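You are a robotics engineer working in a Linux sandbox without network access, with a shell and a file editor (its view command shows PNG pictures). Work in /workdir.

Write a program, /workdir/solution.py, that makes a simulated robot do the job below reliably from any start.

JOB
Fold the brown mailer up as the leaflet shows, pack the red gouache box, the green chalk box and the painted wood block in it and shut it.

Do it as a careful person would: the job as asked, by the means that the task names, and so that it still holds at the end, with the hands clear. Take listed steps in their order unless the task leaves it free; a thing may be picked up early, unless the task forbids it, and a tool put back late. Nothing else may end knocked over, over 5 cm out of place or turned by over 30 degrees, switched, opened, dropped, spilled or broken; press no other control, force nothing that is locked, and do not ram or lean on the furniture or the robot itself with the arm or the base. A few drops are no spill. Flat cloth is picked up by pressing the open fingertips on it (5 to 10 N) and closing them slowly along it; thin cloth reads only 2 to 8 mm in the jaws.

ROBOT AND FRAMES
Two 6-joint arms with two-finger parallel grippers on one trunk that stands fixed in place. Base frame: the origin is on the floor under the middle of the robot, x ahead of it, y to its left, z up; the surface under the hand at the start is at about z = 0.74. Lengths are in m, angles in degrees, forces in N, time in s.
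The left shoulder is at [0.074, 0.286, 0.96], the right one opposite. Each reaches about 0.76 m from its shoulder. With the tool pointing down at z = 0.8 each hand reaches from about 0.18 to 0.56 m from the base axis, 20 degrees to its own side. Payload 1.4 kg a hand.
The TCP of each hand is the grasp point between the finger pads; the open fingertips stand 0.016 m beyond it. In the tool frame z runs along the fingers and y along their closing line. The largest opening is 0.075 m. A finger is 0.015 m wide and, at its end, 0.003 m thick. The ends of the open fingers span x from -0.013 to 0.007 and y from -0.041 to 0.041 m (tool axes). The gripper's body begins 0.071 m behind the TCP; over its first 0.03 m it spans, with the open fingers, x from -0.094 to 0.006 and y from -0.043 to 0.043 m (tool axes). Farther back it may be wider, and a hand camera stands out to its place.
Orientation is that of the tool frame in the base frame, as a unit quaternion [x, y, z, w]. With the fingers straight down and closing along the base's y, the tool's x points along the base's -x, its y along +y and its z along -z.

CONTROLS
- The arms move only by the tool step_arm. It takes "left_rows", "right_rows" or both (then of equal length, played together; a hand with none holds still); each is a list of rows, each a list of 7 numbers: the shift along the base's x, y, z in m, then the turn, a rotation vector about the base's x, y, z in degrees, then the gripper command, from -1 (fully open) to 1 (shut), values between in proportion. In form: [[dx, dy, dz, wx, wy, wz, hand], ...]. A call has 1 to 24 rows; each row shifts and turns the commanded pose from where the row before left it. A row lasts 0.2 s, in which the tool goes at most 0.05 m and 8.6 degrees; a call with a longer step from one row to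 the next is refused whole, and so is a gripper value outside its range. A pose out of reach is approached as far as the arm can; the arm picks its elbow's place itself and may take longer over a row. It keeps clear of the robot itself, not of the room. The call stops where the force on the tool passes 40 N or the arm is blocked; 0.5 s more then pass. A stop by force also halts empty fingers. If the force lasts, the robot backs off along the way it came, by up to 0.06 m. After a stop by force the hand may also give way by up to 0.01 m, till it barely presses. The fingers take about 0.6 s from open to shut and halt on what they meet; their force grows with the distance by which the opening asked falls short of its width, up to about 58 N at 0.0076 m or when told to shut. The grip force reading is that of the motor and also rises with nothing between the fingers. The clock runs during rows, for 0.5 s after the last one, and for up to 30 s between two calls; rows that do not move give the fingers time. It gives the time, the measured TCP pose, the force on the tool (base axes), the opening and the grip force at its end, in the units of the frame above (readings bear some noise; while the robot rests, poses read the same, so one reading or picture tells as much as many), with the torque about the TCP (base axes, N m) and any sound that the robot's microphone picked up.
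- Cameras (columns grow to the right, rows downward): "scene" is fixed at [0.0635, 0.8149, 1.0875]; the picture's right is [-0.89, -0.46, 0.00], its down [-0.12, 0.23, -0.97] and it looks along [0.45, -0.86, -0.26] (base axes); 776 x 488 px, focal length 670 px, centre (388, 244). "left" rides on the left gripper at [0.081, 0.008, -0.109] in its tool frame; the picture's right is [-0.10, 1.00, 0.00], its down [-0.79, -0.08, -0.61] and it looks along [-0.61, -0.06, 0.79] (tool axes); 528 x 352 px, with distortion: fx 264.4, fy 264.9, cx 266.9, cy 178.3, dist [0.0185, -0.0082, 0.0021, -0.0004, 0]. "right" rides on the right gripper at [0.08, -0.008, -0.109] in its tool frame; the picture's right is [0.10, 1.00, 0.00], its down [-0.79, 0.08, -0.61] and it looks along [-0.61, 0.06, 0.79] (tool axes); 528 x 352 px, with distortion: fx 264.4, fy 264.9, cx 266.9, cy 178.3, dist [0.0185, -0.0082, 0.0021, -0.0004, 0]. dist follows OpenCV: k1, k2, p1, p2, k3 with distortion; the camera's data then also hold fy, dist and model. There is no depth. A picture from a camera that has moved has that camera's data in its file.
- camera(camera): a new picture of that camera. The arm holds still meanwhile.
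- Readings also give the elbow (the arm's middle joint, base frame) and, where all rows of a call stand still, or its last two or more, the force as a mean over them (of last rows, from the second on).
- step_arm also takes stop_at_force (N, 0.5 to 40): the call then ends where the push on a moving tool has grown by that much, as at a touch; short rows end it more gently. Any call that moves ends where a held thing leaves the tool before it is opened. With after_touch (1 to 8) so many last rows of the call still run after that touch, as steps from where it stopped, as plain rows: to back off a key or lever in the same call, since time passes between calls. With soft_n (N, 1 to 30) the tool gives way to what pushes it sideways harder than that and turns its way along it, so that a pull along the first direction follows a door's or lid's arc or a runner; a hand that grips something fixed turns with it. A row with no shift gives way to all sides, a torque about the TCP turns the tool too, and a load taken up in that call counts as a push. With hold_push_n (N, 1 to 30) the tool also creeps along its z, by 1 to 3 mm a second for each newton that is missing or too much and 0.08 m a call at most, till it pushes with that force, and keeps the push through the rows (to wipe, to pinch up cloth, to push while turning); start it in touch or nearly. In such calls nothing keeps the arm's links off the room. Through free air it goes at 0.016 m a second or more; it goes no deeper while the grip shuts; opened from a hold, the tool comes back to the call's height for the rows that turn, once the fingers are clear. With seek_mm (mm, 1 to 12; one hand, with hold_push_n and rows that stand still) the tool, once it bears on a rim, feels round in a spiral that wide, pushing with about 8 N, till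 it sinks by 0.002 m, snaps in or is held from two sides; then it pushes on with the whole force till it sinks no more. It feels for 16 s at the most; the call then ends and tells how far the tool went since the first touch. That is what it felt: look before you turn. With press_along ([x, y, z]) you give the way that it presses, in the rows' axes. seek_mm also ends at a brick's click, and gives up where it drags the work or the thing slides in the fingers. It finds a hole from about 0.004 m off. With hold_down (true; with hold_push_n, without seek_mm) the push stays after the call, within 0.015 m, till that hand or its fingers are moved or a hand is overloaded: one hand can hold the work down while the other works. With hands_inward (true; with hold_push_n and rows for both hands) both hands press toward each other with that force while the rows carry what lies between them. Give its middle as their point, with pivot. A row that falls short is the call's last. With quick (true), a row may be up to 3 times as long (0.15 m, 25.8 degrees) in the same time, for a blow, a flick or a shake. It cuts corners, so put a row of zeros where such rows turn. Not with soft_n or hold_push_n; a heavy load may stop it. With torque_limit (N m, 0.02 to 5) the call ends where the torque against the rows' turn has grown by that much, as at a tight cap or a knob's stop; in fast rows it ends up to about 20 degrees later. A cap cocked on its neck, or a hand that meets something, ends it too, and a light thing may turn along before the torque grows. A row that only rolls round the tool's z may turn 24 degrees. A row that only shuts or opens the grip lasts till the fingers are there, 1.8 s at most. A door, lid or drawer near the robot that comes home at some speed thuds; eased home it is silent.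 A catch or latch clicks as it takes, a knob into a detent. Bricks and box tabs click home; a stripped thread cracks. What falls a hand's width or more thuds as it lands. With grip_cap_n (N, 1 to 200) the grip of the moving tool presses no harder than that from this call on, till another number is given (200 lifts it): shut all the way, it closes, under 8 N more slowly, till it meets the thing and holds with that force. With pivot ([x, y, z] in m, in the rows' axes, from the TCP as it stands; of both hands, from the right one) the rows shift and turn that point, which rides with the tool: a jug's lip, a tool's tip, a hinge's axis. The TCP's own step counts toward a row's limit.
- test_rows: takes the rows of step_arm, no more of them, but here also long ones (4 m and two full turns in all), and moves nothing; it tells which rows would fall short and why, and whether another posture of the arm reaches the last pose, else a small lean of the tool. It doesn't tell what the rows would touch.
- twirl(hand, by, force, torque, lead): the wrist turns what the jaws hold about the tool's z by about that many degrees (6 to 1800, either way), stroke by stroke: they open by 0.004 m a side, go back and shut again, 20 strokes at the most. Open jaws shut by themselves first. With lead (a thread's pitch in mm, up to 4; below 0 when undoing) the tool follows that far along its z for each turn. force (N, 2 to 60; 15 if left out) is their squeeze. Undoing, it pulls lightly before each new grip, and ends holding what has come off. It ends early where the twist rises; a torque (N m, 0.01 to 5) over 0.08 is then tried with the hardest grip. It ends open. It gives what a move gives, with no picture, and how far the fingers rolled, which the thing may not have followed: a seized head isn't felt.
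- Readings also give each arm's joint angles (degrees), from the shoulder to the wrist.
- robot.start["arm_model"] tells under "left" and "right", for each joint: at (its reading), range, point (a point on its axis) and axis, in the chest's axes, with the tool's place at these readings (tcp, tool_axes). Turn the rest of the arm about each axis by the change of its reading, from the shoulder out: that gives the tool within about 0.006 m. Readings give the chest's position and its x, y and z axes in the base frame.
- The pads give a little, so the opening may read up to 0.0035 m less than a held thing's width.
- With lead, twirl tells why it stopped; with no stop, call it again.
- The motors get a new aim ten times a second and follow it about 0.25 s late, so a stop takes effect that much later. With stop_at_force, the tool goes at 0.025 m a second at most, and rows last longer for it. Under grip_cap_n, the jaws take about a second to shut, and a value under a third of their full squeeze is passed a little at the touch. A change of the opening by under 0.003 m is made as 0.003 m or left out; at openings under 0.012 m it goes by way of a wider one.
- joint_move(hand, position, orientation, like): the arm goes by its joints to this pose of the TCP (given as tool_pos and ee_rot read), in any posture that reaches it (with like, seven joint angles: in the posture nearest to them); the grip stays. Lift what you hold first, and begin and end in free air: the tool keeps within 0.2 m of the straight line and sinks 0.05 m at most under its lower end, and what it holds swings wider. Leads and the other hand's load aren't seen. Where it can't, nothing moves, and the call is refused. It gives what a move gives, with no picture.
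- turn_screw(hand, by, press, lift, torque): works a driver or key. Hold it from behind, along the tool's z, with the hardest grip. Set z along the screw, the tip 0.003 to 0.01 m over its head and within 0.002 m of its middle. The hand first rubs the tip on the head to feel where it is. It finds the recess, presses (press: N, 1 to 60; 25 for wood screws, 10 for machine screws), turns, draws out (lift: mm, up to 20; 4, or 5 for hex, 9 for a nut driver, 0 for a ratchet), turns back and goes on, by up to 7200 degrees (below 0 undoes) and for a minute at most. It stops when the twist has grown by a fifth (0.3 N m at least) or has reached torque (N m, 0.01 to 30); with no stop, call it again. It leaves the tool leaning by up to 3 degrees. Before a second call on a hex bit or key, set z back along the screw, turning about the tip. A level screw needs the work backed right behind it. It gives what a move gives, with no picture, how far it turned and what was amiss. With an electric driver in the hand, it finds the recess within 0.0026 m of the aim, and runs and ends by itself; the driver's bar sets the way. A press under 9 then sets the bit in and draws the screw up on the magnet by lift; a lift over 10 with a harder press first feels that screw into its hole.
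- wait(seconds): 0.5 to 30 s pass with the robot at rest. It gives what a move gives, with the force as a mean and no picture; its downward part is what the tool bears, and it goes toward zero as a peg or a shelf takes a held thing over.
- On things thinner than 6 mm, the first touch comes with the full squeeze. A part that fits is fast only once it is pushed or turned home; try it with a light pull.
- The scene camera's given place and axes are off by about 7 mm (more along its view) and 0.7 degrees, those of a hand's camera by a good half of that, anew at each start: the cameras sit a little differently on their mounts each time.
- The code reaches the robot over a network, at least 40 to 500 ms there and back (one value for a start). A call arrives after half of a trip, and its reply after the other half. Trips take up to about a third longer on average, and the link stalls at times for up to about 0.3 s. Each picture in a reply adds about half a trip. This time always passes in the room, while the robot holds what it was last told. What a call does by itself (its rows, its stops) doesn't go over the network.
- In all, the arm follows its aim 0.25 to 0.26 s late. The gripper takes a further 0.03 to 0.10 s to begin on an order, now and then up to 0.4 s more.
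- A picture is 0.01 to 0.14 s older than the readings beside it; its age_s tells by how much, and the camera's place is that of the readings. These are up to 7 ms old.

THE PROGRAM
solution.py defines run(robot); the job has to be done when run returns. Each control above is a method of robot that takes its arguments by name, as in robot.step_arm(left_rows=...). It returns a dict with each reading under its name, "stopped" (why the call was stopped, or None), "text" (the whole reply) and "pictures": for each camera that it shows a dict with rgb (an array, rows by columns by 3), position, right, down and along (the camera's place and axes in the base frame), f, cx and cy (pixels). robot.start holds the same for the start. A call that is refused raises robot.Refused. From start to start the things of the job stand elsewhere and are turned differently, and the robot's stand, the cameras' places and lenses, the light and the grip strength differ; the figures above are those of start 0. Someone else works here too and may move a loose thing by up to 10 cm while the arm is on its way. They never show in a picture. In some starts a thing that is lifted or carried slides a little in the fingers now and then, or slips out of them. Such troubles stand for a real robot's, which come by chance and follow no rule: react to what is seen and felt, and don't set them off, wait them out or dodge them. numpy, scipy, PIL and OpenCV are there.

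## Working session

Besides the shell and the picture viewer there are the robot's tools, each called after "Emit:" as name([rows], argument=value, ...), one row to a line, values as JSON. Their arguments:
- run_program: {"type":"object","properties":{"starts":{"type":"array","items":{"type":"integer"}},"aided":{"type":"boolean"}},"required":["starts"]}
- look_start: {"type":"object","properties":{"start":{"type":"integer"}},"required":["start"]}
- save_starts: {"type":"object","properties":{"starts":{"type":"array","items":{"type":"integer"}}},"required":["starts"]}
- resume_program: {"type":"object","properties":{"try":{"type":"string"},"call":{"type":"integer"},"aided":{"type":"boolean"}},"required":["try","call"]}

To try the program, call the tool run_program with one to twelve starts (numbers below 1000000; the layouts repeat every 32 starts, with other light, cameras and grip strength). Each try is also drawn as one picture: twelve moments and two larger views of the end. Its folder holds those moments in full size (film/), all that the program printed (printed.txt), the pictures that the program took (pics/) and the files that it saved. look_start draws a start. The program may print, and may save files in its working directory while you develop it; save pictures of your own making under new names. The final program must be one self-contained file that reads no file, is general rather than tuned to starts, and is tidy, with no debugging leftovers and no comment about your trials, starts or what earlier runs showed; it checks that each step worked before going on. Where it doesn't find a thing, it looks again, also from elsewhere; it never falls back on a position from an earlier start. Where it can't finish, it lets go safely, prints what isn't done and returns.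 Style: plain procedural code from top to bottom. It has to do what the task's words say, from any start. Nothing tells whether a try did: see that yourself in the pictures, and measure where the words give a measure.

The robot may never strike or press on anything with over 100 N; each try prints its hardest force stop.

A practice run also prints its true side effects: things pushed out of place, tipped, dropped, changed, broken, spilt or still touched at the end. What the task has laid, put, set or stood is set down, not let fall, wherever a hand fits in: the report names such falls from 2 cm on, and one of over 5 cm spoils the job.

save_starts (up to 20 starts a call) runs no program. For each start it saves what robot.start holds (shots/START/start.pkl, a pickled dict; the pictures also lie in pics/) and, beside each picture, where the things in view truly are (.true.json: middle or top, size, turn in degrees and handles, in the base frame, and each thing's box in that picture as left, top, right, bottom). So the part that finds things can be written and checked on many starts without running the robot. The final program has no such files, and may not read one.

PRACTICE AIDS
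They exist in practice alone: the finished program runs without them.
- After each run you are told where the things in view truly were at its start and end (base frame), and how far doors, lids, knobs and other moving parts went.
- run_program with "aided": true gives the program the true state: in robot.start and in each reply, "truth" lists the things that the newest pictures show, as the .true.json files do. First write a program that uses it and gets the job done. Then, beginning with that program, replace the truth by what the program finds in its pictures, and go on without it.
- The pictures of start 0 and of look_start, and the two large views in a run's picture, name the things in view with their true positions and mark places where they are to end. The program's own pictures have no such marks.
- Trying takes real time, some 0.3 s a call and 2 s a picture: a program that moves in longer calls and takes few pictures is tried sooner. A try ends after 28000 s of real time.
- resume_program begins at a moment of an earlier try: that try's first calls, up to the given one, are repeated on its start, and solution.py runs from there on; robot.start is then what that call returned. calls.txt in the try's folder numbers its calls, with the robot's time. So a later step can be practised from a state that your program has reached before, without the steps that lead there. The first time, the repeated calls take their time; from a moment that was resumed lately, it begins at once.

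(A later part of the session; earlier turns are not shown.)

```bash
cd /workdir && sed -n 1,400p steps.py
```

```text
from vision import *

PACKING_PITCH = 33


def place(hand, ahead, out, up):
    """Point given from the middle of the base panel: away from the robot, towards the hand's side, above the table."""
    x, y, yaw = state['box']
    return np.array([x, y, TABLE]) + rot_z(wrap(yaw, 90)) @ [ahead, hand * out, up]


def tool_axes(hand, lean, pitch=0, spin=0):
    """The body leans out to the hand's side by lean and back to the robot by pitch; spin turns the camera inwards."""
    return rot_x(-hand * lean) @ rot_y(-pitch) @ rot_z(hand * spin) @ DOWN


def key(hand, ahead, out, up, lean, pitch=0, spin=0, gap=0, finger=0, push=(0, 0, 0), contact=(0, 0, 0), tilt=0, **pace):
    """finger 1: the point is the tip of the outer finger, -1: of the inner one. push: ahead, out, up. tilt turns the tool as the lid turns in shutting."""
    rot = rot_z(wrap(state['box'][2], 90)) @ rot_y(-tilt) @ tool_axes(hand, lean, pitch, spin)
    at = place(hand, ahead, out, up) - finger * hand * max(gap, 0) / 2 * rot[:, 1]
    return dict(at=at, rot=rot, gap=gap, push=place(hand, *push) - place(hand, 0, 0, 0), contact=contact, **pace)


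def rise(hand, up=150):
    at = state[hand]['aim']['at']
    return [dict(push=np.zeros(3), at=at + [0, 0, 6]), dict(at=[at[0], at[1], max(TABLE + up, at[2] + 6)])]


def let_go(hand, gap=40, back=70):
    aim = state[hand]['aim']
    return [dict(gap=gap, push=np.zeros(3), rows=3), dict(at=aim['at'] - back * aim['rot'][:, 2])]


def aside(hand):
    return key(hand, -35, 200, 120, 20, 25)


def resting(hand):
    return dict(at=[350, 310 * hand, TABLE + 200], rot=tool_axes(hand, 10, 15))


def withdraw():
    """Lets go of whatever is held and takes both hands up and out of the way."""
    for hand in HANDS:
        state[hand]['aim']['gap'] = read_gap(hand)
        for keys in (lambda: let_go(hand, min(read_gap(hand) + 16, OPEN)), lambda: rise(hand, 255 if hand * read_tip(hand)[0][1] < 100 else 130),
                     lambda: [resting(hand)]):
            try:
                move(hand, *keys())
            except Trouble as trouble:
                print(trouble)


def need(fact, what):
    if not fact:
        raise Trouble(what)


def pinching(hand, layers):
    return abs(read_gap(hand) - CARD * layers) < 2.2


def persist(what, step, *arguments, tries=4):
    """A step looks first, does what is still missing and tells whether it found its work done."""
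    for _ in range(tries + 1):
        try:
            if step(*arguments):
                return
        except Trouble as trouble:
            print('Trying again:', trouble)
            withdraw()
    raise Trouble(what)


def look_with_both(x, y, out, up, lean, pitch, spin, gap=OPEN):
    move_both({hand: [dict(at=[x, y + hand * out, TABLE + up], rot=tool_axes(hand, lean, pitch, spin), gap=gap, push=np.zeros(3))] for hand in HANDS})
    return [take_picture(hand) for hand in HANDS]


def survey():
    """Finds the blank and calibrates both arms on its outline."""
    best = {hand: (0, None, None) for hand in HANDS}
    for view in [(340, 40, 190, 200, 0, 0, -50), (380, 40, 260, 190, 0, 0, -85), (310, 40, 150, 200, 0, 0, 0)]:
        for picture in look_with_both(*view):
            score, pose = search_blank(picture)
            if score > best[picture['hand']][0]:
                best[picture['hand']] = score, picture, pose
        if min(score for score, *_ in best.values()) > 0.5:
            break
    need(min(score for score, *_ in best.values()) > 0.35, 'the flat mailer was not found')
    views = [best[hand][1:] for hand in HANDS]
    pose = views[0][1]
    middle = pose[:2] + rot_z(pose[2])[:2, 1] * 60
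    x, y = np.clip(middle[0], 370, 420), np.clip(middle[1], -30, 90)
    for ahead, *view in [(-30, 120, 130, 35, 0, 0, 40), (20, 150, 130, 10, -5, -70, 0), (-40, 110, 110, 15, 15, -25, 20),
                         (10, 110, 110, 45, -10, 20, 60), (-30, 110, 60, 40, 5, -10, 0), (30, 170, 70, 5, 20, -80, 0),
                         (20, 130, 170, 20, 10, -45, 75), (-20, 190, 60, 0, 0, -20, 30), (-10, 150, 90, 15, -5, -40, 0)]:
        views += [(picture, None) for picture in look_with_both(x + ahead, y, *view)]
    x, errors = calibrate(views, pose)
    state.update(box=x[:3], folds={}, items={}, table=table_seen([picture for picture, _ in views]))
    for hand in HANDS:
        arm = state[hand]
        arm['aim']['at'], arm['aim']['rot'] = true_tip(hand, arm['joints'])
    note('survey')


def find_items(items, views=1):
    """Looks over both sides of the table, from one place after the other, until these items are found."""
    best = {item: (0.6, None) for item in items}
    for count, view in enumerate([(300, 0, 340, 200, 0, 0, 0), (390, 0, 250, 200, 0, 0, 65), (420, 0, 400, 170, 0, 0, -70), (300, 0, 220, 170, 0, 10, -15)], 1):
        pictures = look_with_both(*view)
        state['table'] |= table_seen(pictures)
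        for item in items:
            for picture in pictures:
                score, pose = search_item(item, picture, [410, 300 * picture['hand']], 290)
                if score > best[item][0]:
                    best[item] = score, fit_item(item, picture, pose)[0]
        if count >= views and min(score for score, _ in best.values()) > 0.7:
            break
    for item, (_, pose) in best.items():
        need(pose is not None, 'the %s was not found' % item)
        state['items'][item] = pose
    state['found'] = best


def grip_axes(heading, pitch):
    return rot_z(heading) @ rot_y(-pitch) @ DOWN


def over_item(pose, heading, pitch, up, gap, back=0, **pace):
    return dict(at=[pose[0] - back * cos(heading), pose[1] - back * sin(heading), TABLE + up], rot=grip_axes(heading, pitch), gap=gap, push=np.zeros(3), **pace)


def room_at_item(hand, pose, heading, pitch):
    """The least room that the arm has in reaching down to an item: in its joints, beside the robot's platform and beside the standing box."""
    room = []
    for point in over_item(pose, heading, pitch, 7, 0), over_item(pose, heading, pitch, 55, 0, 20):
        parts = point['at'] + np.array([(89, 0, -136), (-44, 0, -182), (-90, 0, -80)]) @ point['rot'].T
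        room += [inverse(hand, point['at'] - FINGER_TIP * point['rot'][:, 2], point['rot'])[1] - 8,
                 np.hypot(np.maximum(parts[:, 0] - 150, 0), np.maximum(parts[:, 2] - 893, 0)).min() - 45]
        if state['folds']:
            room.append(np.linalg.norm(np.maximum(abs(parts[:, :2] - state['box'][:2]) - [62, 145], 0), axis=1).min() - 40)
    return min(room)


def grip_for(pose):
    """Hand, heading and pitch for taking an item by its long sides, with the pitch for packing if there is room."""
    hand = 1 if pose[1] > 0 else -1
    grips = [(heading, pitch, room_at_item(hand, pose, heading, pitch)) for pitch in range(PACKING_PITCH, -30, -6) for heading in wrap(pose[2] + np.array([0, 180]))]
    heading, pitch, _ = max(grips, key=lambda grip: (min(grip[2], 0), grip[1], grip[2]))
    return hand, heading, pitch


def holding(hand, item):
    return abs(read_gap(hand) - ITEMS[item][1] + 1) < 5


def pick_up(item):
    """Looks at the item from just above until it lies where the hand expects it, then takes it a little off the table."""
    for _ in range(7):
        pose = state['items'][item]
        hand, heading, pitch = grip_for(pose)
        move(-hand, *rise(-hand, 130), resting(-hand))
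        open_table = np.clip(pose[0], 360, 520), hand * np.clip(hand * pose[1], 330, 420)
        move(hand, *rise(hand, 55), over_item(open_table, heading / 2, 15, 110, OPEN), over_item(pose, heading, pitch, 55, OPEN, 20), dict(rows=2))
        picture = take_picture(hand)
        score, seen = search_item(item, picture, pose, 130)
        if score < 0.6:
            move(hand, *rise(hand))
            find_items([item])
            continue
        state['items'][item] = seen = fit_item(item, picture, seen)[0]
        note('hover', hand); state['hovered'](item, score, picture)
        if np.hypot(*(seen - pose)[:2]) > 15 or abs(wrap(seen[2] - heading, 180)) > 8:
            continue
        heading += wrap(seen[2] - heading, 180)
        over = lambda *height_and_gap, **pace: over_item(seen, heading, pitch, *height_and_gap, **pace)
        move(hand, over(28, OPEN, rows=3), over(7, OPEN, step=4), over(7, OPEN, rows=2), over(7, 0), dict(rows=6), grip_cap_n=12)
        note('grasp', hand)
        if holding(hand, item):
            move(hand, over(35, 0, rows=3), over_item(open_table, heading / 2, pitch, 35, 0, step=25))
            if holding(hand, item):
                return hand, heading, pitch
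        move(hand, dict(gap=OPEN))
    raise Trouble('the %s could not be picked up' % item)


def distance_from(mask):
    return MAP_CELL * cv2.distanceTransform(np.uint8(mask == 0), cv2.DIST_L2, 3)


def distance_to(pose):
    return np.linalg.norm(map_points()[..., :2] - pose[:2], axis=2)


def put_aside(item, hand, heading, pitch):
    """Sets the item down on a free place beside the work, lying so that it can be taken for packing."""
    room = distance_from(state['work area'] | ~state['table'])
    for other, pose in state['items'].items():
        if other != item:
            room = np.minimum(room, distance_to(pose) - 45)
    points = map_points()[::3, ::3].reshape(-1, 3)
    merit = 6 * np.minimum(room[::3, ::3].ravel(), 65) - np.linalg.norm(points[:, :2] - [400, 370 * hand], axis=1)
    spots = (points[i] * [1, 1, 0] for i in np.argsort(-merit)[:1500])
    spot = next((spot for spot in spots if min(room_at_item(hand, spot, 0, tilt) for tilt in (pitch, PACKING_PITCH)) > 4), state['items'][item])
    move(hand, over_item(spot, 0, pitch, 35, 0, step=25))
    carried = holding(hand, item)
    move(hand, over_item(spot, 0, pitch, 16, 0, rows=2), over_item(spot, 0, pitch, 5, 0, step=3), dict(rows=2), dict(gap=OPEN), over_item(spot, 0, pitch, 120, OPEN))
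    note('parked', hand)
    state['items'][item] = spot
    if not carried:
        find_items([item])


def blank_route():
    """Poses that take the blank crosswise, with the lid before one hand and the front wall before the other."""
    pose, hand, far = state['box'], state['lid_hand'], state['far']
    change = np.r_[[np.clip(far - 245, 355, 400), 20 - 70 * hand] - pose[:2], wrap(90 - 90 * hand - pose[2])]
    poses = pose + np.outer(np.linspace(0, 1, 4 + int(max(abs(change[2]) / 3, np.hypot(*change[:2]) / 8))), change)
    corners = np.vstack(CORNERS)[:, :2]
    for later in poses[1:]:
        later[0] -= max(0, on_blank(later, corners)[:, 0].max() - max(far, on_blank(pose, corners)[:, 0].max()))
    return poses


def clear_work_area():
    find_items(ITEMS, views=2)
    x, y, _ = np.moveaxis(map_points(), -1, 0)
    state['edge'] = x[cv2.erode(np.uint8(state['table']), np.ones((7, 15))).sum(1) > 20].min() - 3 * MAP_CELL
    state['table'] |= (footprint(state['box']) > 0) | (np.min([distance_to(pose) for pose in state['items'].values()], 0) < 70)
    state['table'] = cv2.morphologyEx(np.uint8(state['table']), cv2.MORPH_CLOSE, np.ones((13, 13))) * (x > state['edge']) > 0
    state['far'] = x[~state['table'] & (x > 560) & (abs(y - 20) < 170)].min(initial=800) - 15
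    state['lid_hand'] = 1 if cos(state['box'][2]) > 0 else -1
    state['work area'] = sum(footprint(pose) for pose in blank_route()) + (np.hypot(x - 392, y) < 245) + ((abs(x - 385) < 80) & (abs(y) < 285)) > 0
    room = distance_from(state['work area'])
    state['surveyed']()
    for item, pose in list(state['items'].items()):
        if room[distance_to(pose) < MAP_CELL].min(initial=999) < 55:
            put_aside(item, *pick_up(item))


def look_at_blank(guess):
    middle = guess[:2] + rot_z(guess[2])[:2, 1] * 60
    pictures = look_with_both(np.clip(middle[0] - 50, 310, 400), np.clip(middle[1], -30, 90), 130, 190, 5, 0, -20, 0)
    pose, _, agreeing = fit_mailer(pictures, guess, {}, reaches=(30, 20, 12, 6, 3), doubt=(40, 40, 15))
    if agreeing < 150:
        pose, _, agreeing = fit_mailer(pictures, max(map(search_blank, pictures), key=lambda match: match[0])[1], {})
    need(agreeing > 100, 'the flat mailer was lost from sight')
    state['box'] = pose
    note('seen %d' % agreeing)


def on_blank(pose, points):
    return np.asarray(points) @ rot_z(pose[2])[:2, :2].T + pose[:2]


def drag_blank(poses):
    """Two fingertips press on the blank, far apart, and take it through these poses."""
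    spots = np.array([(side * u, v) for side in (1, -1) for u, v in [(113, -90), (113, 90), (108, 185), (125, 0), (200, 0)]])
    tracks = np.array([on_blank(pose, spots) for pose in poses])
    apart = tracks[:, :, None] - tracks[:, None]
    cost = {hand: (np.maximum(max(240, state['edge'] + 20) - tracks[..., 0], 0) + np.maximum(np.hypot(tracks[..., 0] - 60, tracks[..., 1] - 300 * hand) - 510, 0)).max(0)
            for hand in HANDS}
    merit = np.minimum(apart[..., 1].min(0), 260) - 4 * (cost[1][:, None] + cost[-1])
    chosen = dict(zip(HANDS, np.unravel_index(merit.argmax(), merit.shape)))

    def touch(hand, i, up, force=0, pull=(0, 0), **pace):
        x, y = tracks[i, chosen[hand]]
        rot = tool_axes(hand, np.clip(22 - hand * y / 12, 0, 25), np.clip((x - 330) / 8, 0, 25), np.clip(x - 340, -70, 0))
        return dict(at=[x, y, TABLE + up], rot=rot, gap=0, push=[*pull, -force], **pace)

    def pulling(hand, i):
        way = tracks[i, chosen[hand]] - tracks[i - 1, chosen[hand]]
        return touch(hand, i, CARD, 8, 3.5 * way / (np.linalg.norm(way) + 0.3) + extra[hand])

    move_both({hand: [touch(hand, 0, 70), touch(hand, 0, 25), touch(hand, 0, 12, rows=2), touch(hand, 0, CARD, step=3), touch(hand, 0, CARD, 8, rows=3)] for hand in HANDS})
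    extra = {hand: np.zeros(2) for hand in HANDS}
    for part in np.array_split(np.arange(1, len(poses)), 3) + [[-1, -1]]:
        move_both({hand: [pulling(hand, i) for i in part] for hand in HANDS})
        for hand in HANDS:
            extra[hand] = np.clip(extra[hand] + 0.12 * (state[hand]['aim']['at'] - read_tip(hand)[0])[:2], -3, 3)
    note('drag', 2)
    move_both({hand: [touch(hand, -1, CARD, 3, rows=2), touch(hand, -1, 10), touch(hand, -1, 70)] for hand in HANDS})
    state['box'] = poses[-1]


def turn_blank():
    for _ in range(6):
        look_at_blank(state['box'])
        poses = blank_route()
        turn, shift = abs(poses[-1, 2] - poses[0, 2]), np.hypot(*(poses[-1] - poses[0])[:2])
        if turn < 4 and shift < 15:
            return True
        drag_blank(poses[:int(np.ceil(len(poses) / np.ceil(max(turn / 50, shift / 130))))])


def look_at_box(loose, views=((-15, 150, 175, 3, 0, -85, OPEN), (-70, 150, 170, 10, 15, -50)), farther={}):
    """Finds the mailer anew and gives the angles of the loose creases. A hand may stand farther out than the view says."""
    pictures, fits = [], []
    for ahead, out, *view in views:
        move_both({hand: [key(hand, ahead, out + farther.get(hand, 0), *view)] for hand in HANDS})
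        pictures += [take_picture(hand) for hand in HANDS]
    for shift in [(0, 0, 0)] + [(80 * cos(angle), 80 * sin(angle), 0) for angle in range(0, 360, 45)]:
        pose = search_mailer(pictures, state['box'] + shift, state['folds'], [])[0] if any(shift) else state['box']
        fits.append(fit_mailer(pictures, *search_mailer(pictures, pose, state['folds'], loose), dict.fromkeys(loose, 8)))
        if fits[-1][2] > 75 * len(pictures):
            break
    pose, folds, agreeing = max(fits, key=lambda fit: fit[2])
    pose, folds = state['looked'](pictures, loose, pose, folds, agreeing, len(fits))
    need(agreeing > 30 * len(pictures), 'the mailer was lost from sight')
    state.update(box=pose, folds=folds)
    return [folds[name] for name in loose]


def hold(hand, ahead, out, lean, pitch=0, spin=0, force=15, over=110):
    k = lambda up, **more: key(hand, ahead, out, up, lean, pitch, spin, **more)
    return [k(over), k(25), k(12, rows=2), k(CARD, step=3), k(CARD, push=(0, 0, -force), rows=3)]


def trailing(hand):
    """How far the fingertips are from their aim: ahead, out, up."""
    return (read_tip(hand)[0] - state[hand]['aim']['at']) @ rot_z(wrap(state['box'][2], 90)) * [1, hand, 1]


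def lift_edge(hand, ahead, hinge, length, pitch=0, top=68):
    """Presses a finger's pad against the edge of a flat flap and takes it up, so that it stays off the table."""
    edge = hinge + length
    k = lambda out, up, lean=10, **more: key(hand, ahead, out, up + 6 * sin(pitch), lean, pitch, gap=60, finger=1, **more)

    def arc(a, force=12, **pace):
        return k(hinge + length * cos(a), length * sin(a) + min(floor, 0), 10 - min(a, 26), push=(0, -force * cos(a), -force * sin(a) / 2), **pace)

    for _ in range(4):
        move(hand, k(edge + 16, 45), k(edge + 16, 20), k(edge + 16, 7, rows=2), k(edge + 16, 0, step=3), k(edge + 16, 0, push=(0, 0, -7), rows=3),
             k(edge, 0, push=(0, -6, -7), step=3), k(edge, 0, push=(0, -12, -6), rows=4))
        note('press', hand)
        floor = trailing(hand)[2]
        if trailing(hand)[1] > -16:
            move(hand, arc(1, rows=4), arc(14, rows=8), arc(28, rows=4))
        if trailing(hand)[1] > -20:
            move(hand, *[arc(a, np.interp(a, [28, 60], [12, 8])) for a in range(32, top + 1, 4)])
        note('top', hand)
        lifted = np.linalg.norm(trailing(hand)) < 20
        move(hand, dict(push=np.zeros(3), rows=3), k(edge + 16, 50, rows=4))
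        if lifted:
            return
    raise Trouble('the edge of a flap could not be lifted')


def settle(hand):
    """Leans harder by as much as the fingertips trail their aim."""
    aim = state[hand]['aim']
    move(hand, dict(push=aim['push'] + np.clip((aim['at'] - read_tip(hand)[0]) * [0.3, 0.3, 0.5], -4, 4), rows=2))


def look_at_walls():
    return look_at_box(['front', 'back'], [(-70, 190, 190, 15, 15, -50)], {state['lid_hand']: 100})


def start_front_wall():
    """Lifts the front wall's edge off the table, so that a finger can get under it later."""
    hand = state['lid_hand']
    if state['folds'].get('front') and look_at_walls()[0] > 12:
        return True
    move_both({hand: hold(hand, 10, 10, 42, force=20), -hand: [key(-hand, 25, 150, 120, 8, gap=60)]})
    lift_edge(-hand, 25, 56.5, 68.5)
    move(hand, *rise(hand, 60))
    state['folds']['front'] = 20


def on_wall(hand, angle, lean, reach=52, **more):
    """Shut fingertips on the outside of the front or back wall as it stands at this angle."""
    return key(hand, 20, 56.5 + reach * cos(angle) + 3 * sin(angle), 1.5 + reach * sin(angle) - 3 * cos(angle), lean, **more)


def overfold_wall(hand, first, leans):
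    """Folds a wall far past upright, as it springs back by about two fifths."""
    lean = lambda angle: np.interp(angle, [40, 95], leans)
    move(hand, *[on_wall(hand, a, lean(a), push=np.interp(a, [30, 140], [0, 4]) * np.array([0, -sin(a), cos(a)])) for a in np.linspace(first, 142, 13)])
    pause(5)
    note('dwelt', hand)
    move(hand, *[on_wall(hand, a, leans[1]) for a in np.linspace(142, 70, 8)[1:]])


def pull_lid_up(hand):
    """Takes the tuck and pulls the lid and the back wall up with it, so that they stay off the table."""
    def holding_tuck(back, slope, gap=0, beyond=0, pull=2, **pace):
        out, up = 56.5 + 178.8 * cos(back) + (44 + beyond) * cos(slope), 1.5 + 178.8 * sin(back) + (44 + beyond) * sin(slope)
        return key(hand, 0, out, up, 90 - slope, 20, gap=gap, push=(0, pull * cos(back), pull * sin(back)), **pace)

    move_both({hand: [key(hand, 0, 320, 90, 10)], -hand: [key(-hand, 0, 130, 100, 20)]})
    move(-hand, *hold(-hand, -20, -165, 38, force=20, over=80))
    lift_edge(hand, 0, 235.3, 63.7)
    move(-hand, *rise(-hand, 40), *hold(-hand, 0, 25, 55, force=18, over=70))
    move(hand, holding_tuck(0, 42, 70, 61, 0), holding_tuck(0, 42, 70, 4, 0, step=12), holding_tuck(0, 42, 10, pull=0, rows=6))
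    shut(hand, 25)
    note('pinch', hand)
    need(pinching(hand, 1), 'the fingers missed the tuck')
    move(hand, *[holding_tuck(*shape) for shape in np.linspace((0, 42), (85, 72), 17)[1:]])
    note('up', hand)
```

```bash
cd /workdir && sed -n 400,770p steps.py
```

```text
    note('up', hand)
    pause(2)
    move(hand, *[holding_tuck(*shape, pull=1) for shape in np.linspace((85, 72), (45, 52), 7)[1:]], holding_tuck(45, 52, 40, pull=0, rows=4), holding_tuck(45, 52, 40, 45, 0))
    note('let go', hand)


def fold_back_wall():
    hand = state['lid_hand']
    angle = state['folds'].get('back', 0) > 10 and look_at_walls()[1]
    if angle > 70:
        return True
    state['folds'].update(back=81, tuck=8)
    if angle < 10:
        pull_lid_up(hand)
    else:
        move(-hand, *hold(-hand, 0, 25, 55, force=18, over=90))
    move(hand, key(hand, 10, 325, 150, 45), key(hand, 10, 310, 36, 60), key(hand, 10, 200, 24, 62), on_wall(hand, 35, 62, step=12))
    note('under', hand)
    overfold_wall(hand, 45, (62, 40))
    move(hand, key(hand, 10, 190, 60, 40), key(hand, 0, 280, 120, 30))
    move(-hand, key(-hand, 0, 25, CARD + 3, 55, rows=3), key(-hand, 0, 120, 70, 55))
    note('free', hand)


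def over_lid(hand):
    """The way of the hand on the lid's side over the standing lid to the middle of the box."""
    return [key(hand, 0, 240, 270, 25, 35), key(hand, 0, 0, 275, 10, 38), key(hand, 0, -25, 200, 0, 30)]


def fold_front_wall():
    hand = -state['lid_hand']
    if state['folds']['front'] > 70 and look_at_walls()[0] > 70:
        return True
    state['folds']['front'] = 81
    move(hand, key(hand, 20, 240, 90, 40))
    move(-hand, *over_lid(-hand), key(-hand, -20, -20, 40, 0, 30), *hold(-hand, -20, 20, 0, 30, over=30))
    note('hold', -hand)
    move(hand, key(hand, 20, 150, 60, 45), key(hand, 20, 145, 25, 45), key(hand, 20, 140, 8, 45), on_wall(hand, 10, 45, 58, rows=2))
    overfold_wall(hand, 25, (48, 48))
    move(hand, key(hand, 10, 130, 110, 30), key(hand, 0, 260, 130, 30))
    move(-hand, *rise(-hand, 30), key(-hand, -20, -20, 60, 0, 30), *over_lid(-hand)[::-1])
    note('free', hand)


def turn_box():
    """Takes the front wall and turns the box so that the lid is at the far side."""
    hand = state['lid_hand']
    if abs(wrap(state['box'][2] + 90)) < 45:
        look_at_box(['front', 'back'])
        return True
    grip = lambda up, gap, out=-58, **more: key(hand, -35, out, up, 0, 20, gap=gap, **more)
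    move_both({hand: over_lid(hand), -hand: [key(-hand, 0, 330, 150, 20)]})
    move(hand, grip(110, 0, -20), grip(110, 70, -52), grip(42, 70, -52), grip(42, 10, -56, rows=5))
    shut(hand, 25)
    note('grip', hand)
    need(pinching(hand, 1), 'the fingers missed the front wall')
    first, aim = state['box'], state[hand]['aim']
    change = np.r_[[392, 0] - first[:2], wrap(-90 - first[2])]
    middle = np.r_[first[:2], 0]
    move(hand, *[dict(at=middle + np.r_[t * change[:2], 0] + rot_z(t * change[2]) @ (aim['at'] - middle), rot=rot_z(t * change[2]) @ aim['rot'])
                 for t in np.linspace(0, 1, 21)[1:]])
    state['box'] = first + change
    move(hand, dict(gap=40, rows=4), *rise(hand, 130))
    note('turned', hand)


def on_ear(end, angle, wall, up, reach=38):
    """A point just outside the ear of the back wall (end 1) or of the front wall (end -1): ahead, out, up."""
    inward = reach * sin(angle) - 4 * cos(angle)
    return end * (56.5 + up * cos(wall) - inward * sin(wall)), 87.4 + reach * cos(angle) + 4 * sin(angle), 1.5 + up * sin(wall) + inward * cos(wall)


def sweep_back_ear(hand):
    """The push begins low and far out, where it folds the ear sooner than its wall."""
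    def sweeping(a):
        tip = on_ear(1, a, np.interp(a, [90, 168], [84, 60]), np.interp(a, [50, 95, 115, 150], [19, 28, 28, 23]), np.interp(a, [30, 100], [42, 36]))
        return key(hand, *tip, np.interp(a, [70, 130], [58, 46]), np.interp(a, [20, 120], [-6, 35]), np.interp(a, [60, 130], [0, 35]))

    move(hand, key(hand, 20, 220, 80, 50, 10), key(hand, 92, 190, 35, 58, 0), key(hand, 90, 130, 21, 58, -3, step=15))
    for part in np.split(np.linspace(0, 158, 24), 4):
        move(hand, *map(sweeping, part))
        note('sweep', hand)
    settle(hand)
    pause(3)
    note('dwelt', hand)
    move(hand, *map(sweeping, (145, 130, 110, 90)), key(hand, 5, 150, 55, 50, 25, 10))
    note('free', hand)


def erect_back_wall(hand):
    """A fingertip behind the lid's wing brings the back wall up again."""
    on_wing = lambda angle, out=115, **more: key(hand, 60 + 120 * cos(angle), out, 120 * sin(angle), 58, 12, **more)
    move(hand, key(hand, 40, 230, 100, 50, 10), on_wing(40, 190), *map(on_wing, range(40, 93, 4)), dict(rows=3))
    move(hand, on_wing(68, step=8), on_wing(68, 200), aside(hand))
    state['folds']['back'] = 79
    note('erect', hand)


def pinch_front_ear(hand):
    """One finger sweeps the ear round, then both pinch it against the wall."""
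    def far_finger(ahead, out, up, gap, pitch=0, spin=-90, **more):
        return key(hand, ahead, out, up, 49, pitch, spin, gap, finger=1, **more)

    sweeping = lambda a, *pose, **pace: far_finger(*on_ear(-1, a, 82, 24, np.interp(a, [30, 70], [41, 33])), *pose, **pace)
    move(hand, far_finger(0, 190, 70, 0, 0), far_finger(-65, 165, 35, 0, 5, -100), far_finger(-85, 150, 28, 0, 10, -112), far_finger(-85, 131, 26, 0, 15, -112, step=15),
         *[sweeping(a, 0, 20, -112) for a in np.linspace(0, 56, 8)])
    note('sweep', hand)
    move(hand, sweeping(56, 0))
    note('turn', hand)
    move(hand, sweeping(56, 60, rows=10))
    note('open', hand)
    for part in np.split(np.linspace(62, 115, 9), 3):
        move(hand, *[sweeping(a, 60) for a in part])
        note('sweep', hand)
    move(hand, far_finger(-32, 60, 22, 40, rows=4), far_finger(-51, 56, 22, 10, rows=5), dict(rows=6))
    note('over', hand)
    move(hand, far_finger(-25, 70, 22, 50, rows=5), far_finger(-22, 100, 22, 54, rows=3), far_finger(-22, 150, 70, 54))
    note('free', hand)


def fold_ears(hand):
    folds, front, back = state['folds'], ('front ear', -hand), ('back ear', -hand)
    if back in folds:
        look_at_box(['front', 'back', front, back])
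        folds = state['folds']
    if min(folds.get(front, 0), folds.get(back, 0)) > 65:
        return True
    inside = lambda ahead, up, out=52, **more: key(-hand, ahead, out, up, 10, 30, -25, **more)
    move_both({-hand: [inside(-30, 105), *hold(-hand, 3, 52, 10, 30, -25, over=60)], hand: [key(hand, -20, 190, 120, 30, 20)]})
    note('hold', -hand)
    if folds['back'] < 73:
        erect_back_wall(hand)
    if folds.get(back, 0) <= 65:
        folds[back] = 86
        sweep_back_ear(hand)
    if folds.get(front, 0) <= 65:
        folds[front] = 86
        pinch_front_ear(hand)
    erect_back_wall(hand)
    move(-hand, inside(3, 10, rows=2), inside(0, 60), inside(-30, 105, 60), aside(-hand))


def bearing(hand, ahead, top, gap, pitch=47, force=0, drag=0, out=87.4, share=1, lean=0, **more):
    """Fingers astride a side of the box; ahead, out and top are the place of the palm's edge."""
    return key(hand, *([ahead, out, top] - tool_axes(hand, lean, pitch) @ PALM * [1, hand, 1]), lean, pitch,
               gap=gap, push=(drag, 0, -force), contact=share * PALM, **more)


def hold_astride(hand):
    k = lambda up, **more: key(hand, 0, 84, up, 3, 30, gap=50, **more)
    return [key(hand, -25, 87, 105, 3, 32, gap=50), k(65), k(25), k(12, rows=2), k(CARD, step=3), k(CARD, push=(0, 0, -15), rows=3)]


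def draw_ears_down(hand):
    """Stands both walls upright: the palm drags the front ear along, then the fingers draw the back ear down."""
    move(hand, dict(push=np.zeros(3), rows=2), bearing(hand, -61, 86, 34, 42), bearing(hand, -61, 82, 28, 53), bearing(hand, -61, 73, 28, 53, step=3),
         bearing(hand, -61, 73, 28, 53, 3, rows=2))
    move(hand, bearing(hand, -46, 70, 28, 53, 4, 1, step=4))
    note('drag', hand)
    move(hand, bearing(hand, -46, 70, 0, 53, 4, rows=3), dict(rows=4), grip_cap_n=14)
    move(hand, bearing(hand, -46, 69, 0, 41, 16, share=0.6, rows=6), dict(rows=2))
    note('stroke', hand)


def astride(hand, outer, inner, ahead=0, pitch=32, **more):
    """outer, inner: the tips of the two fingers at a side wall, as out and up."""
    (out, up), (across, higher) = np.add(outer, inner) / 2, np.subtract(inner, outer)
    return key(hand, ahead, out, up, np.degrees(np.arctan2(higher, -across)), pitch, gap=np.hypot(across, higher), **more)


def scoop_side(hand):
    scooping = lambda angle: key(hand, -10, 90.7 + 108 * cos(angle), 1.5 + 108 * sin(angle), 48, 15 + angle / 6, gap=np.clip(angle - 35, 0, 52), finger=-1)
    move(hand, key(hand, -10, 275, 45, 48, 15), key(hand, -10, 270, 25, 48, 15, rows=4), key(hand, -10, 250, 12, 48, 15, rows=3), dict(scooping(6), step=12),
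         *map(scooping, range(10, 86, 5)), astride(hand, (99, 58), (62, 102), rows=3))
    note('in', hand)


def gather_side(hand):
    """Takes up a side that has been rolled before and has sprung half open."""
    move(hand, astride(hand, (215, 90), (170, 140), -10, 25), astride(hand, (175, 25), (140, 90), -10, 25, step=15), astride(hand, (130, 40), (95, 105), -5, 28, step=8),
         astride(hand, (99, 52), (60, 105), step=8))
    note('gather', hand)


def press_crest(hand):
    """The palm bears on the crest of the rolled side while the fingers knead it, till the tabs click into their slots."""
    crest = lambda top, gap, force=0, out=87, **more: bearing(hand, -40, top, gap, 47, force, out=out, **more)
    state['clicks'] = 0
    move(hand, astride(hand, (95, 36), (66, 36), 28, 47, rows=3), crest(82, 24, out=84, rows=3), crest(76, 24, 5, 84, rows=3), crest(75, 24, 12, 86, rows=2), grip_cap_n=50)
    for _ in range(4):
        for squeeze, keys in [(50, [crest(75, 0, 14, 89, rows=4), dict(rows=2)]),
                              (4, [crest(74, 0, 14, 90, rows=3), crest(72, 0, 28, 92, rows=4), crest(72, 0, 28, 88, lean=-7, rows=5), dict(rows=3)]),
                              (50, [crest(72, 18, 28, 92, rows=4), dict(rows=2)]),
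                              (50, [crest(72, 0, 24, lean=-3, rows=4), dict(rows=2)]),
                              (12, [crest(72, 0, 28, 82, lean=-8, rows=5), dict(rows=3)]),
                              (50, [crest(72, 20, 24, 78, lean=-7, rows=6), dict(rows=2)])]:
            move(hand, *keys, grip_cap_n=squeeze)
            note('crest', hand)
            if state['clicks'] > 1:
                return True
    return state['clicks'] > 0


def leave_side(hand):
    move(hand, dict(push=np.zeros(3), gap=max(26, state[hand]['aim']['gap']), rows=5), key(hand, 5, 87.3, 70, 0, 40, gap=32), key(hand, -25, 87.3, 105, 0, 35, gap=32), aside(hand))


def fold_side(hand):
    outer, top, inner = [(name, -hand) for name in ('outer', 'top', 'inner')]
    look_at_box([outer, inner] if inner in state['folds'] else ['front', 'back'])
    if state['folds'].get(outer, 0) > 80:
        return True
    move_both({-hand: hold_astride(-hand), hand: [key(hand, -29, 220, 120, 15, 20, gap=60)]})
    note('hold', -hand)
    if state['folds'].get(outer, 0) > 25:
        gather_side(hand)
    else:
        if state['folds'].get(inner, 0) < 15:
            state['folds'][inner] = 25
            lift_edge(hand, -29, 165, 72.5, 18, 76)
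        scoop_side(hand)
    state['folds'].update({outer: 50, top: 30, inner: 73})
    move(hand, astride(hand, (99, 52), (48, 86), 5, 35, rows=3))
    note('level', hand)
    if state['folds'].get(('outer', hand), 0) < 80:
        draw_ears_down(-hand)
    move(hand, astride(hand, (99, 48), (46, 62), 15, 40, rows=3), astride(hand, (98, 42), (50, 46), 26, 46, rows=3))
    note('rolled', hand)
    if press_crest(hand):
        state['folds'].update(dict.fromkeys([outer, top, inner, 'front', 'back'], 90))
    leave_side(hand)
    leave_side(-hand)
    note('left', 2)


def look_into_box(hand, item, floor):
    """Tells whether the item lies in the box."""
    move(hand, key(hand, -30, 60, 170, 15, 10, -80, OPEN))
    picture = take_picture(hand)
    score, pose = search_item(item, picture, state['box'], 45, floor)
    note('inbox', hand); state['packed'](item, score, pose, picture)
    move(hand, aside(hand))
    return score > 0.5


def pack(item, floor):
    """Lays the item in the middle of the box, on what lies there already."""
    look_at_box([], [(-70, 150, 170, 10, 15, -50)])
    hand, heading, pitch = pick_up(item)
    if pitch != PACKING_PITCH:
        put_aside(item, hand, heading, pitch)
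        return False
    carrying = lambda ahead, out, up, **pace: key(hand, ahead, out, up, 0, PACKING_PITCH, **pace)
    move(hand, dict(rot=carrying(0, 0, 0)['rot']), carrying(-25, 190, 35, step=25), carrying(-25, 165, 97), carrying(-25, 0, 97, step=25), carrying(0, 0, 92))
    note('carry', hand)
    if holding(hand, item):
        move(hand, carrying(0, 0, floor + 22, step=15), carrying(0, 0, floor + 5, step=3), dict(rows=2))
        note('down', hand)
    move(hand, dict(gap=ITEMS[item][1] + 24), dict(rows=2), key(hand, -5, 0, 100, 0, PACKING_PITCH, gap=OPEN))
    return look_into_box(hand, item, floor)


def on_lid(lid, tuck, reach, off):
    """Ahead and up of a point off the outside of the tuck (reach from its crease) or of the lid (reach below 0)."""
    slope = lid + tuck * (reach > 0)
    return np.array([56.5 - 109.6 * sin(lid) - reach * sin(slope) + off * cos(slope), 70.7 + 109.6 * cos(lid) + reach * cos(slope) + off * sin(slope)])


def clamp_lid(hand):
    """The fingers reach over the flat wing and pinch the edge of the lid."""
    at_lid = lambda out, gap, **more: key(hand, 55, out, 125 + (out - 68) / 3, 72, 3, -90, gap, **more)
    move(hand, key(hand, 20, 210, 150, 50, 15, -55, 60), at_lid(170, 66), at_lid(68, 66, step=20), at_lid(68, 10, rows=6))
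    shut(hand, 30)
    note('clamp', hand)


def fold_tuck(hand):
    def sweeping(tuck, out=45, reach=42):
        ahead, up = on_lid(0, tuck, reach, 7.5)
        return key(hand, ahead, out, up, 70, np.interp(tuck, [0, 70], [26, 10]), -90, tilt=np.interp(tuck, [0, 140], [-45, 20]))

    move(hand, key(hand, 40, 190, 190, 55, 15, -50), sweeping(-30, 130), sweeping(-30), *map(sweeping, np.linspace(-20, 60, 9)))
    note('sweep', hand)
    move(hand, *map(sweeping, np.linspace(70, 138, 8)))
    note('swept', hand)
    pause(4)
    move(hand, *map(sweeping, np.linspace(125, 55, 6)), sweeping(55, 130))
    note('free', hand)


def at_wing(hand, angle, gap, reach=42, **more):
    """The nearer fingertip on the outside of the wing as it stands at this angle."""
    return key(hand, 55 - reach * sin(angle) + 3 * cos(angle), 79.7 + reach * cos(angle) + 2 * sin(angle), 112, 76, 3, -90, gap, finger=-1, **more)


def fold_wing(hand):
    """Sweeps the wing round and ends pinching it against the lid, which also holds the lid."""
    move(hand, dict(at=place(hand, 45, 185, 150)), at_wing(hand, -25, 0, 105), at_wing(hand, -50, 0, 55),
         *[at_wing(hand, a, np.interp(a, [45, 85, 125], [0, 66, 58])) for a in np.linspace(-35, 125, 17)])
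    note('sweep', hand)
    move(hand, at_wing(hand, 178, 0, 23, rows=8), dict(rows=3))
    note('pinch', hand)


def leave_wing(hand):
    return [at_wing(hand, 125, 58, rows=6), at_wing(hand, 85, 62, rows=4), key(hand, 20, 170, 130, 70, 8, -80, 60), key(hand, -20, 230, 150, 40, 15, -55)]


def look_at_lid():
    return look_at_box(['lid', 'tuck'], [(-10, 230, 210, 15, 0, -85, OPEN), (-70, 230, 210, 15, 15, -50, OPEN)])


def fold_lid_flaps():
    look_at_box([])
    clamp_lid(-1)
    fold_tuck(1)
    fold_wing(1)
    move(-1, *let_go(-1, 40, 100))
    fold_wing(-1)
    pause(5)
    move_both({hand: leave_wing(hand) for hand in HANDS})
    note('left', 2)
    state['folds'].update({'tuck': 80, ('wing', 1): 95, ('wing', -1): 95})
    return True


def shut_lid(hand):
    def around_tuck(lid, tuck, above=0, **pace):
        """One fingertip on the lid and one on the tuck, at the same distance from their crease."""
        tilt = lid + tuck / 2 - 90
        on_top, on_tuck = on_lid(lid, tuck, -36, 1.5), on_lid(lid, tuck, 36, 1.5)
        ahead, up = (on_top + on_tuck) / 2 + (6 + above) * np.array([-sin(tilt), cos(tilt)])
        return key(hand, ahead, 52, up, 70, 7, -90, min(np.linalg.norm(on_top - on_tuck) + above, OPEN), tilt=tilt, **pace)

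    def on_top(lid, tilt=8, gap=OPEN, **more):
        ahead, up = on_lid(lid, 0, -36, 1.5) + 6 * np.array([-sin(tilt), cos(tilt)])
        return key(hand, ahead, 52, up, 70, 7, -90, gap, finger=1, tilt=tilt, **more)

    first = look_at_lid()[0]
    if first > 72:
        return True
    first = np.clip(first, 0, 45)
    state['folds'].update(lid=90, tuck=90)
    move(hand, key(hand, 40 - first, 170, 220, 55, 15, -50, 60), around_tuck(first, 85, 45), around_tuck(first, 85, 10, step=12), around_tuck(first + 2, 95, rows=4),
         around_tuck(max(first, 10), 122, rows=6), grip_cap_n=6)
    note('V', hand)
    for lids in [(15, 20, 25, 30, 35, 40, 44, 48), (52, 55), (58, 60, 62, 64, 66)]:
        move(hand, *[around_tuck(lid, 122) for lid in lids if lid > first])
        note('L%d' % lids[-1], hand)
    move(hand, on_top(71, 22, 42, rows=5), on_top(75, gap=56, rows=5), on_top(78, rows=4))
    note('open', hand)
    move(hand, *map(on_top, range(81, 91, 3)), on_top(90, push=(0, 0, -7), rows=3))
    note('down', hand)
    pause(5)
    move(hand, on_top(90, rows=2), on_top(70, rows=4), key(hand, -30, 170, 130, 50, 15, -50))
    note('free', hand)


def jobs():
    floors = CARD + np.cumsum([0] + [height for _, _, height, _ in ITEMS.values()])
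    return [('turn', 'turning the blank', turn_blank), ('edge', "lifting the front wall's edge", start_front_wall), ('back', 'folding the back wall', fold_back_wall),
            ('front', 'folding the front wall', fold_front_wall), ('box', 'turning the box', turn_box),
            *[('ears%+d' % hand, 'folding the %s ears' % HANDS[hand], fold_ears, hand) for hand in HANDS],
            *[('side%+d' % hand, 'locking the %s side' % HANDS[hand], fold_side, hand) for hand in HANDS],
            *[(item[:3], 'packing the ' + item, pack, item, floor) for item, floor in zip(ITEMS, floors)],
            ('flaps', 'folding the wings and the tuck', fold_lid_flaps), ('shut', 'shutting the lid', shut_lid, -1)]
```

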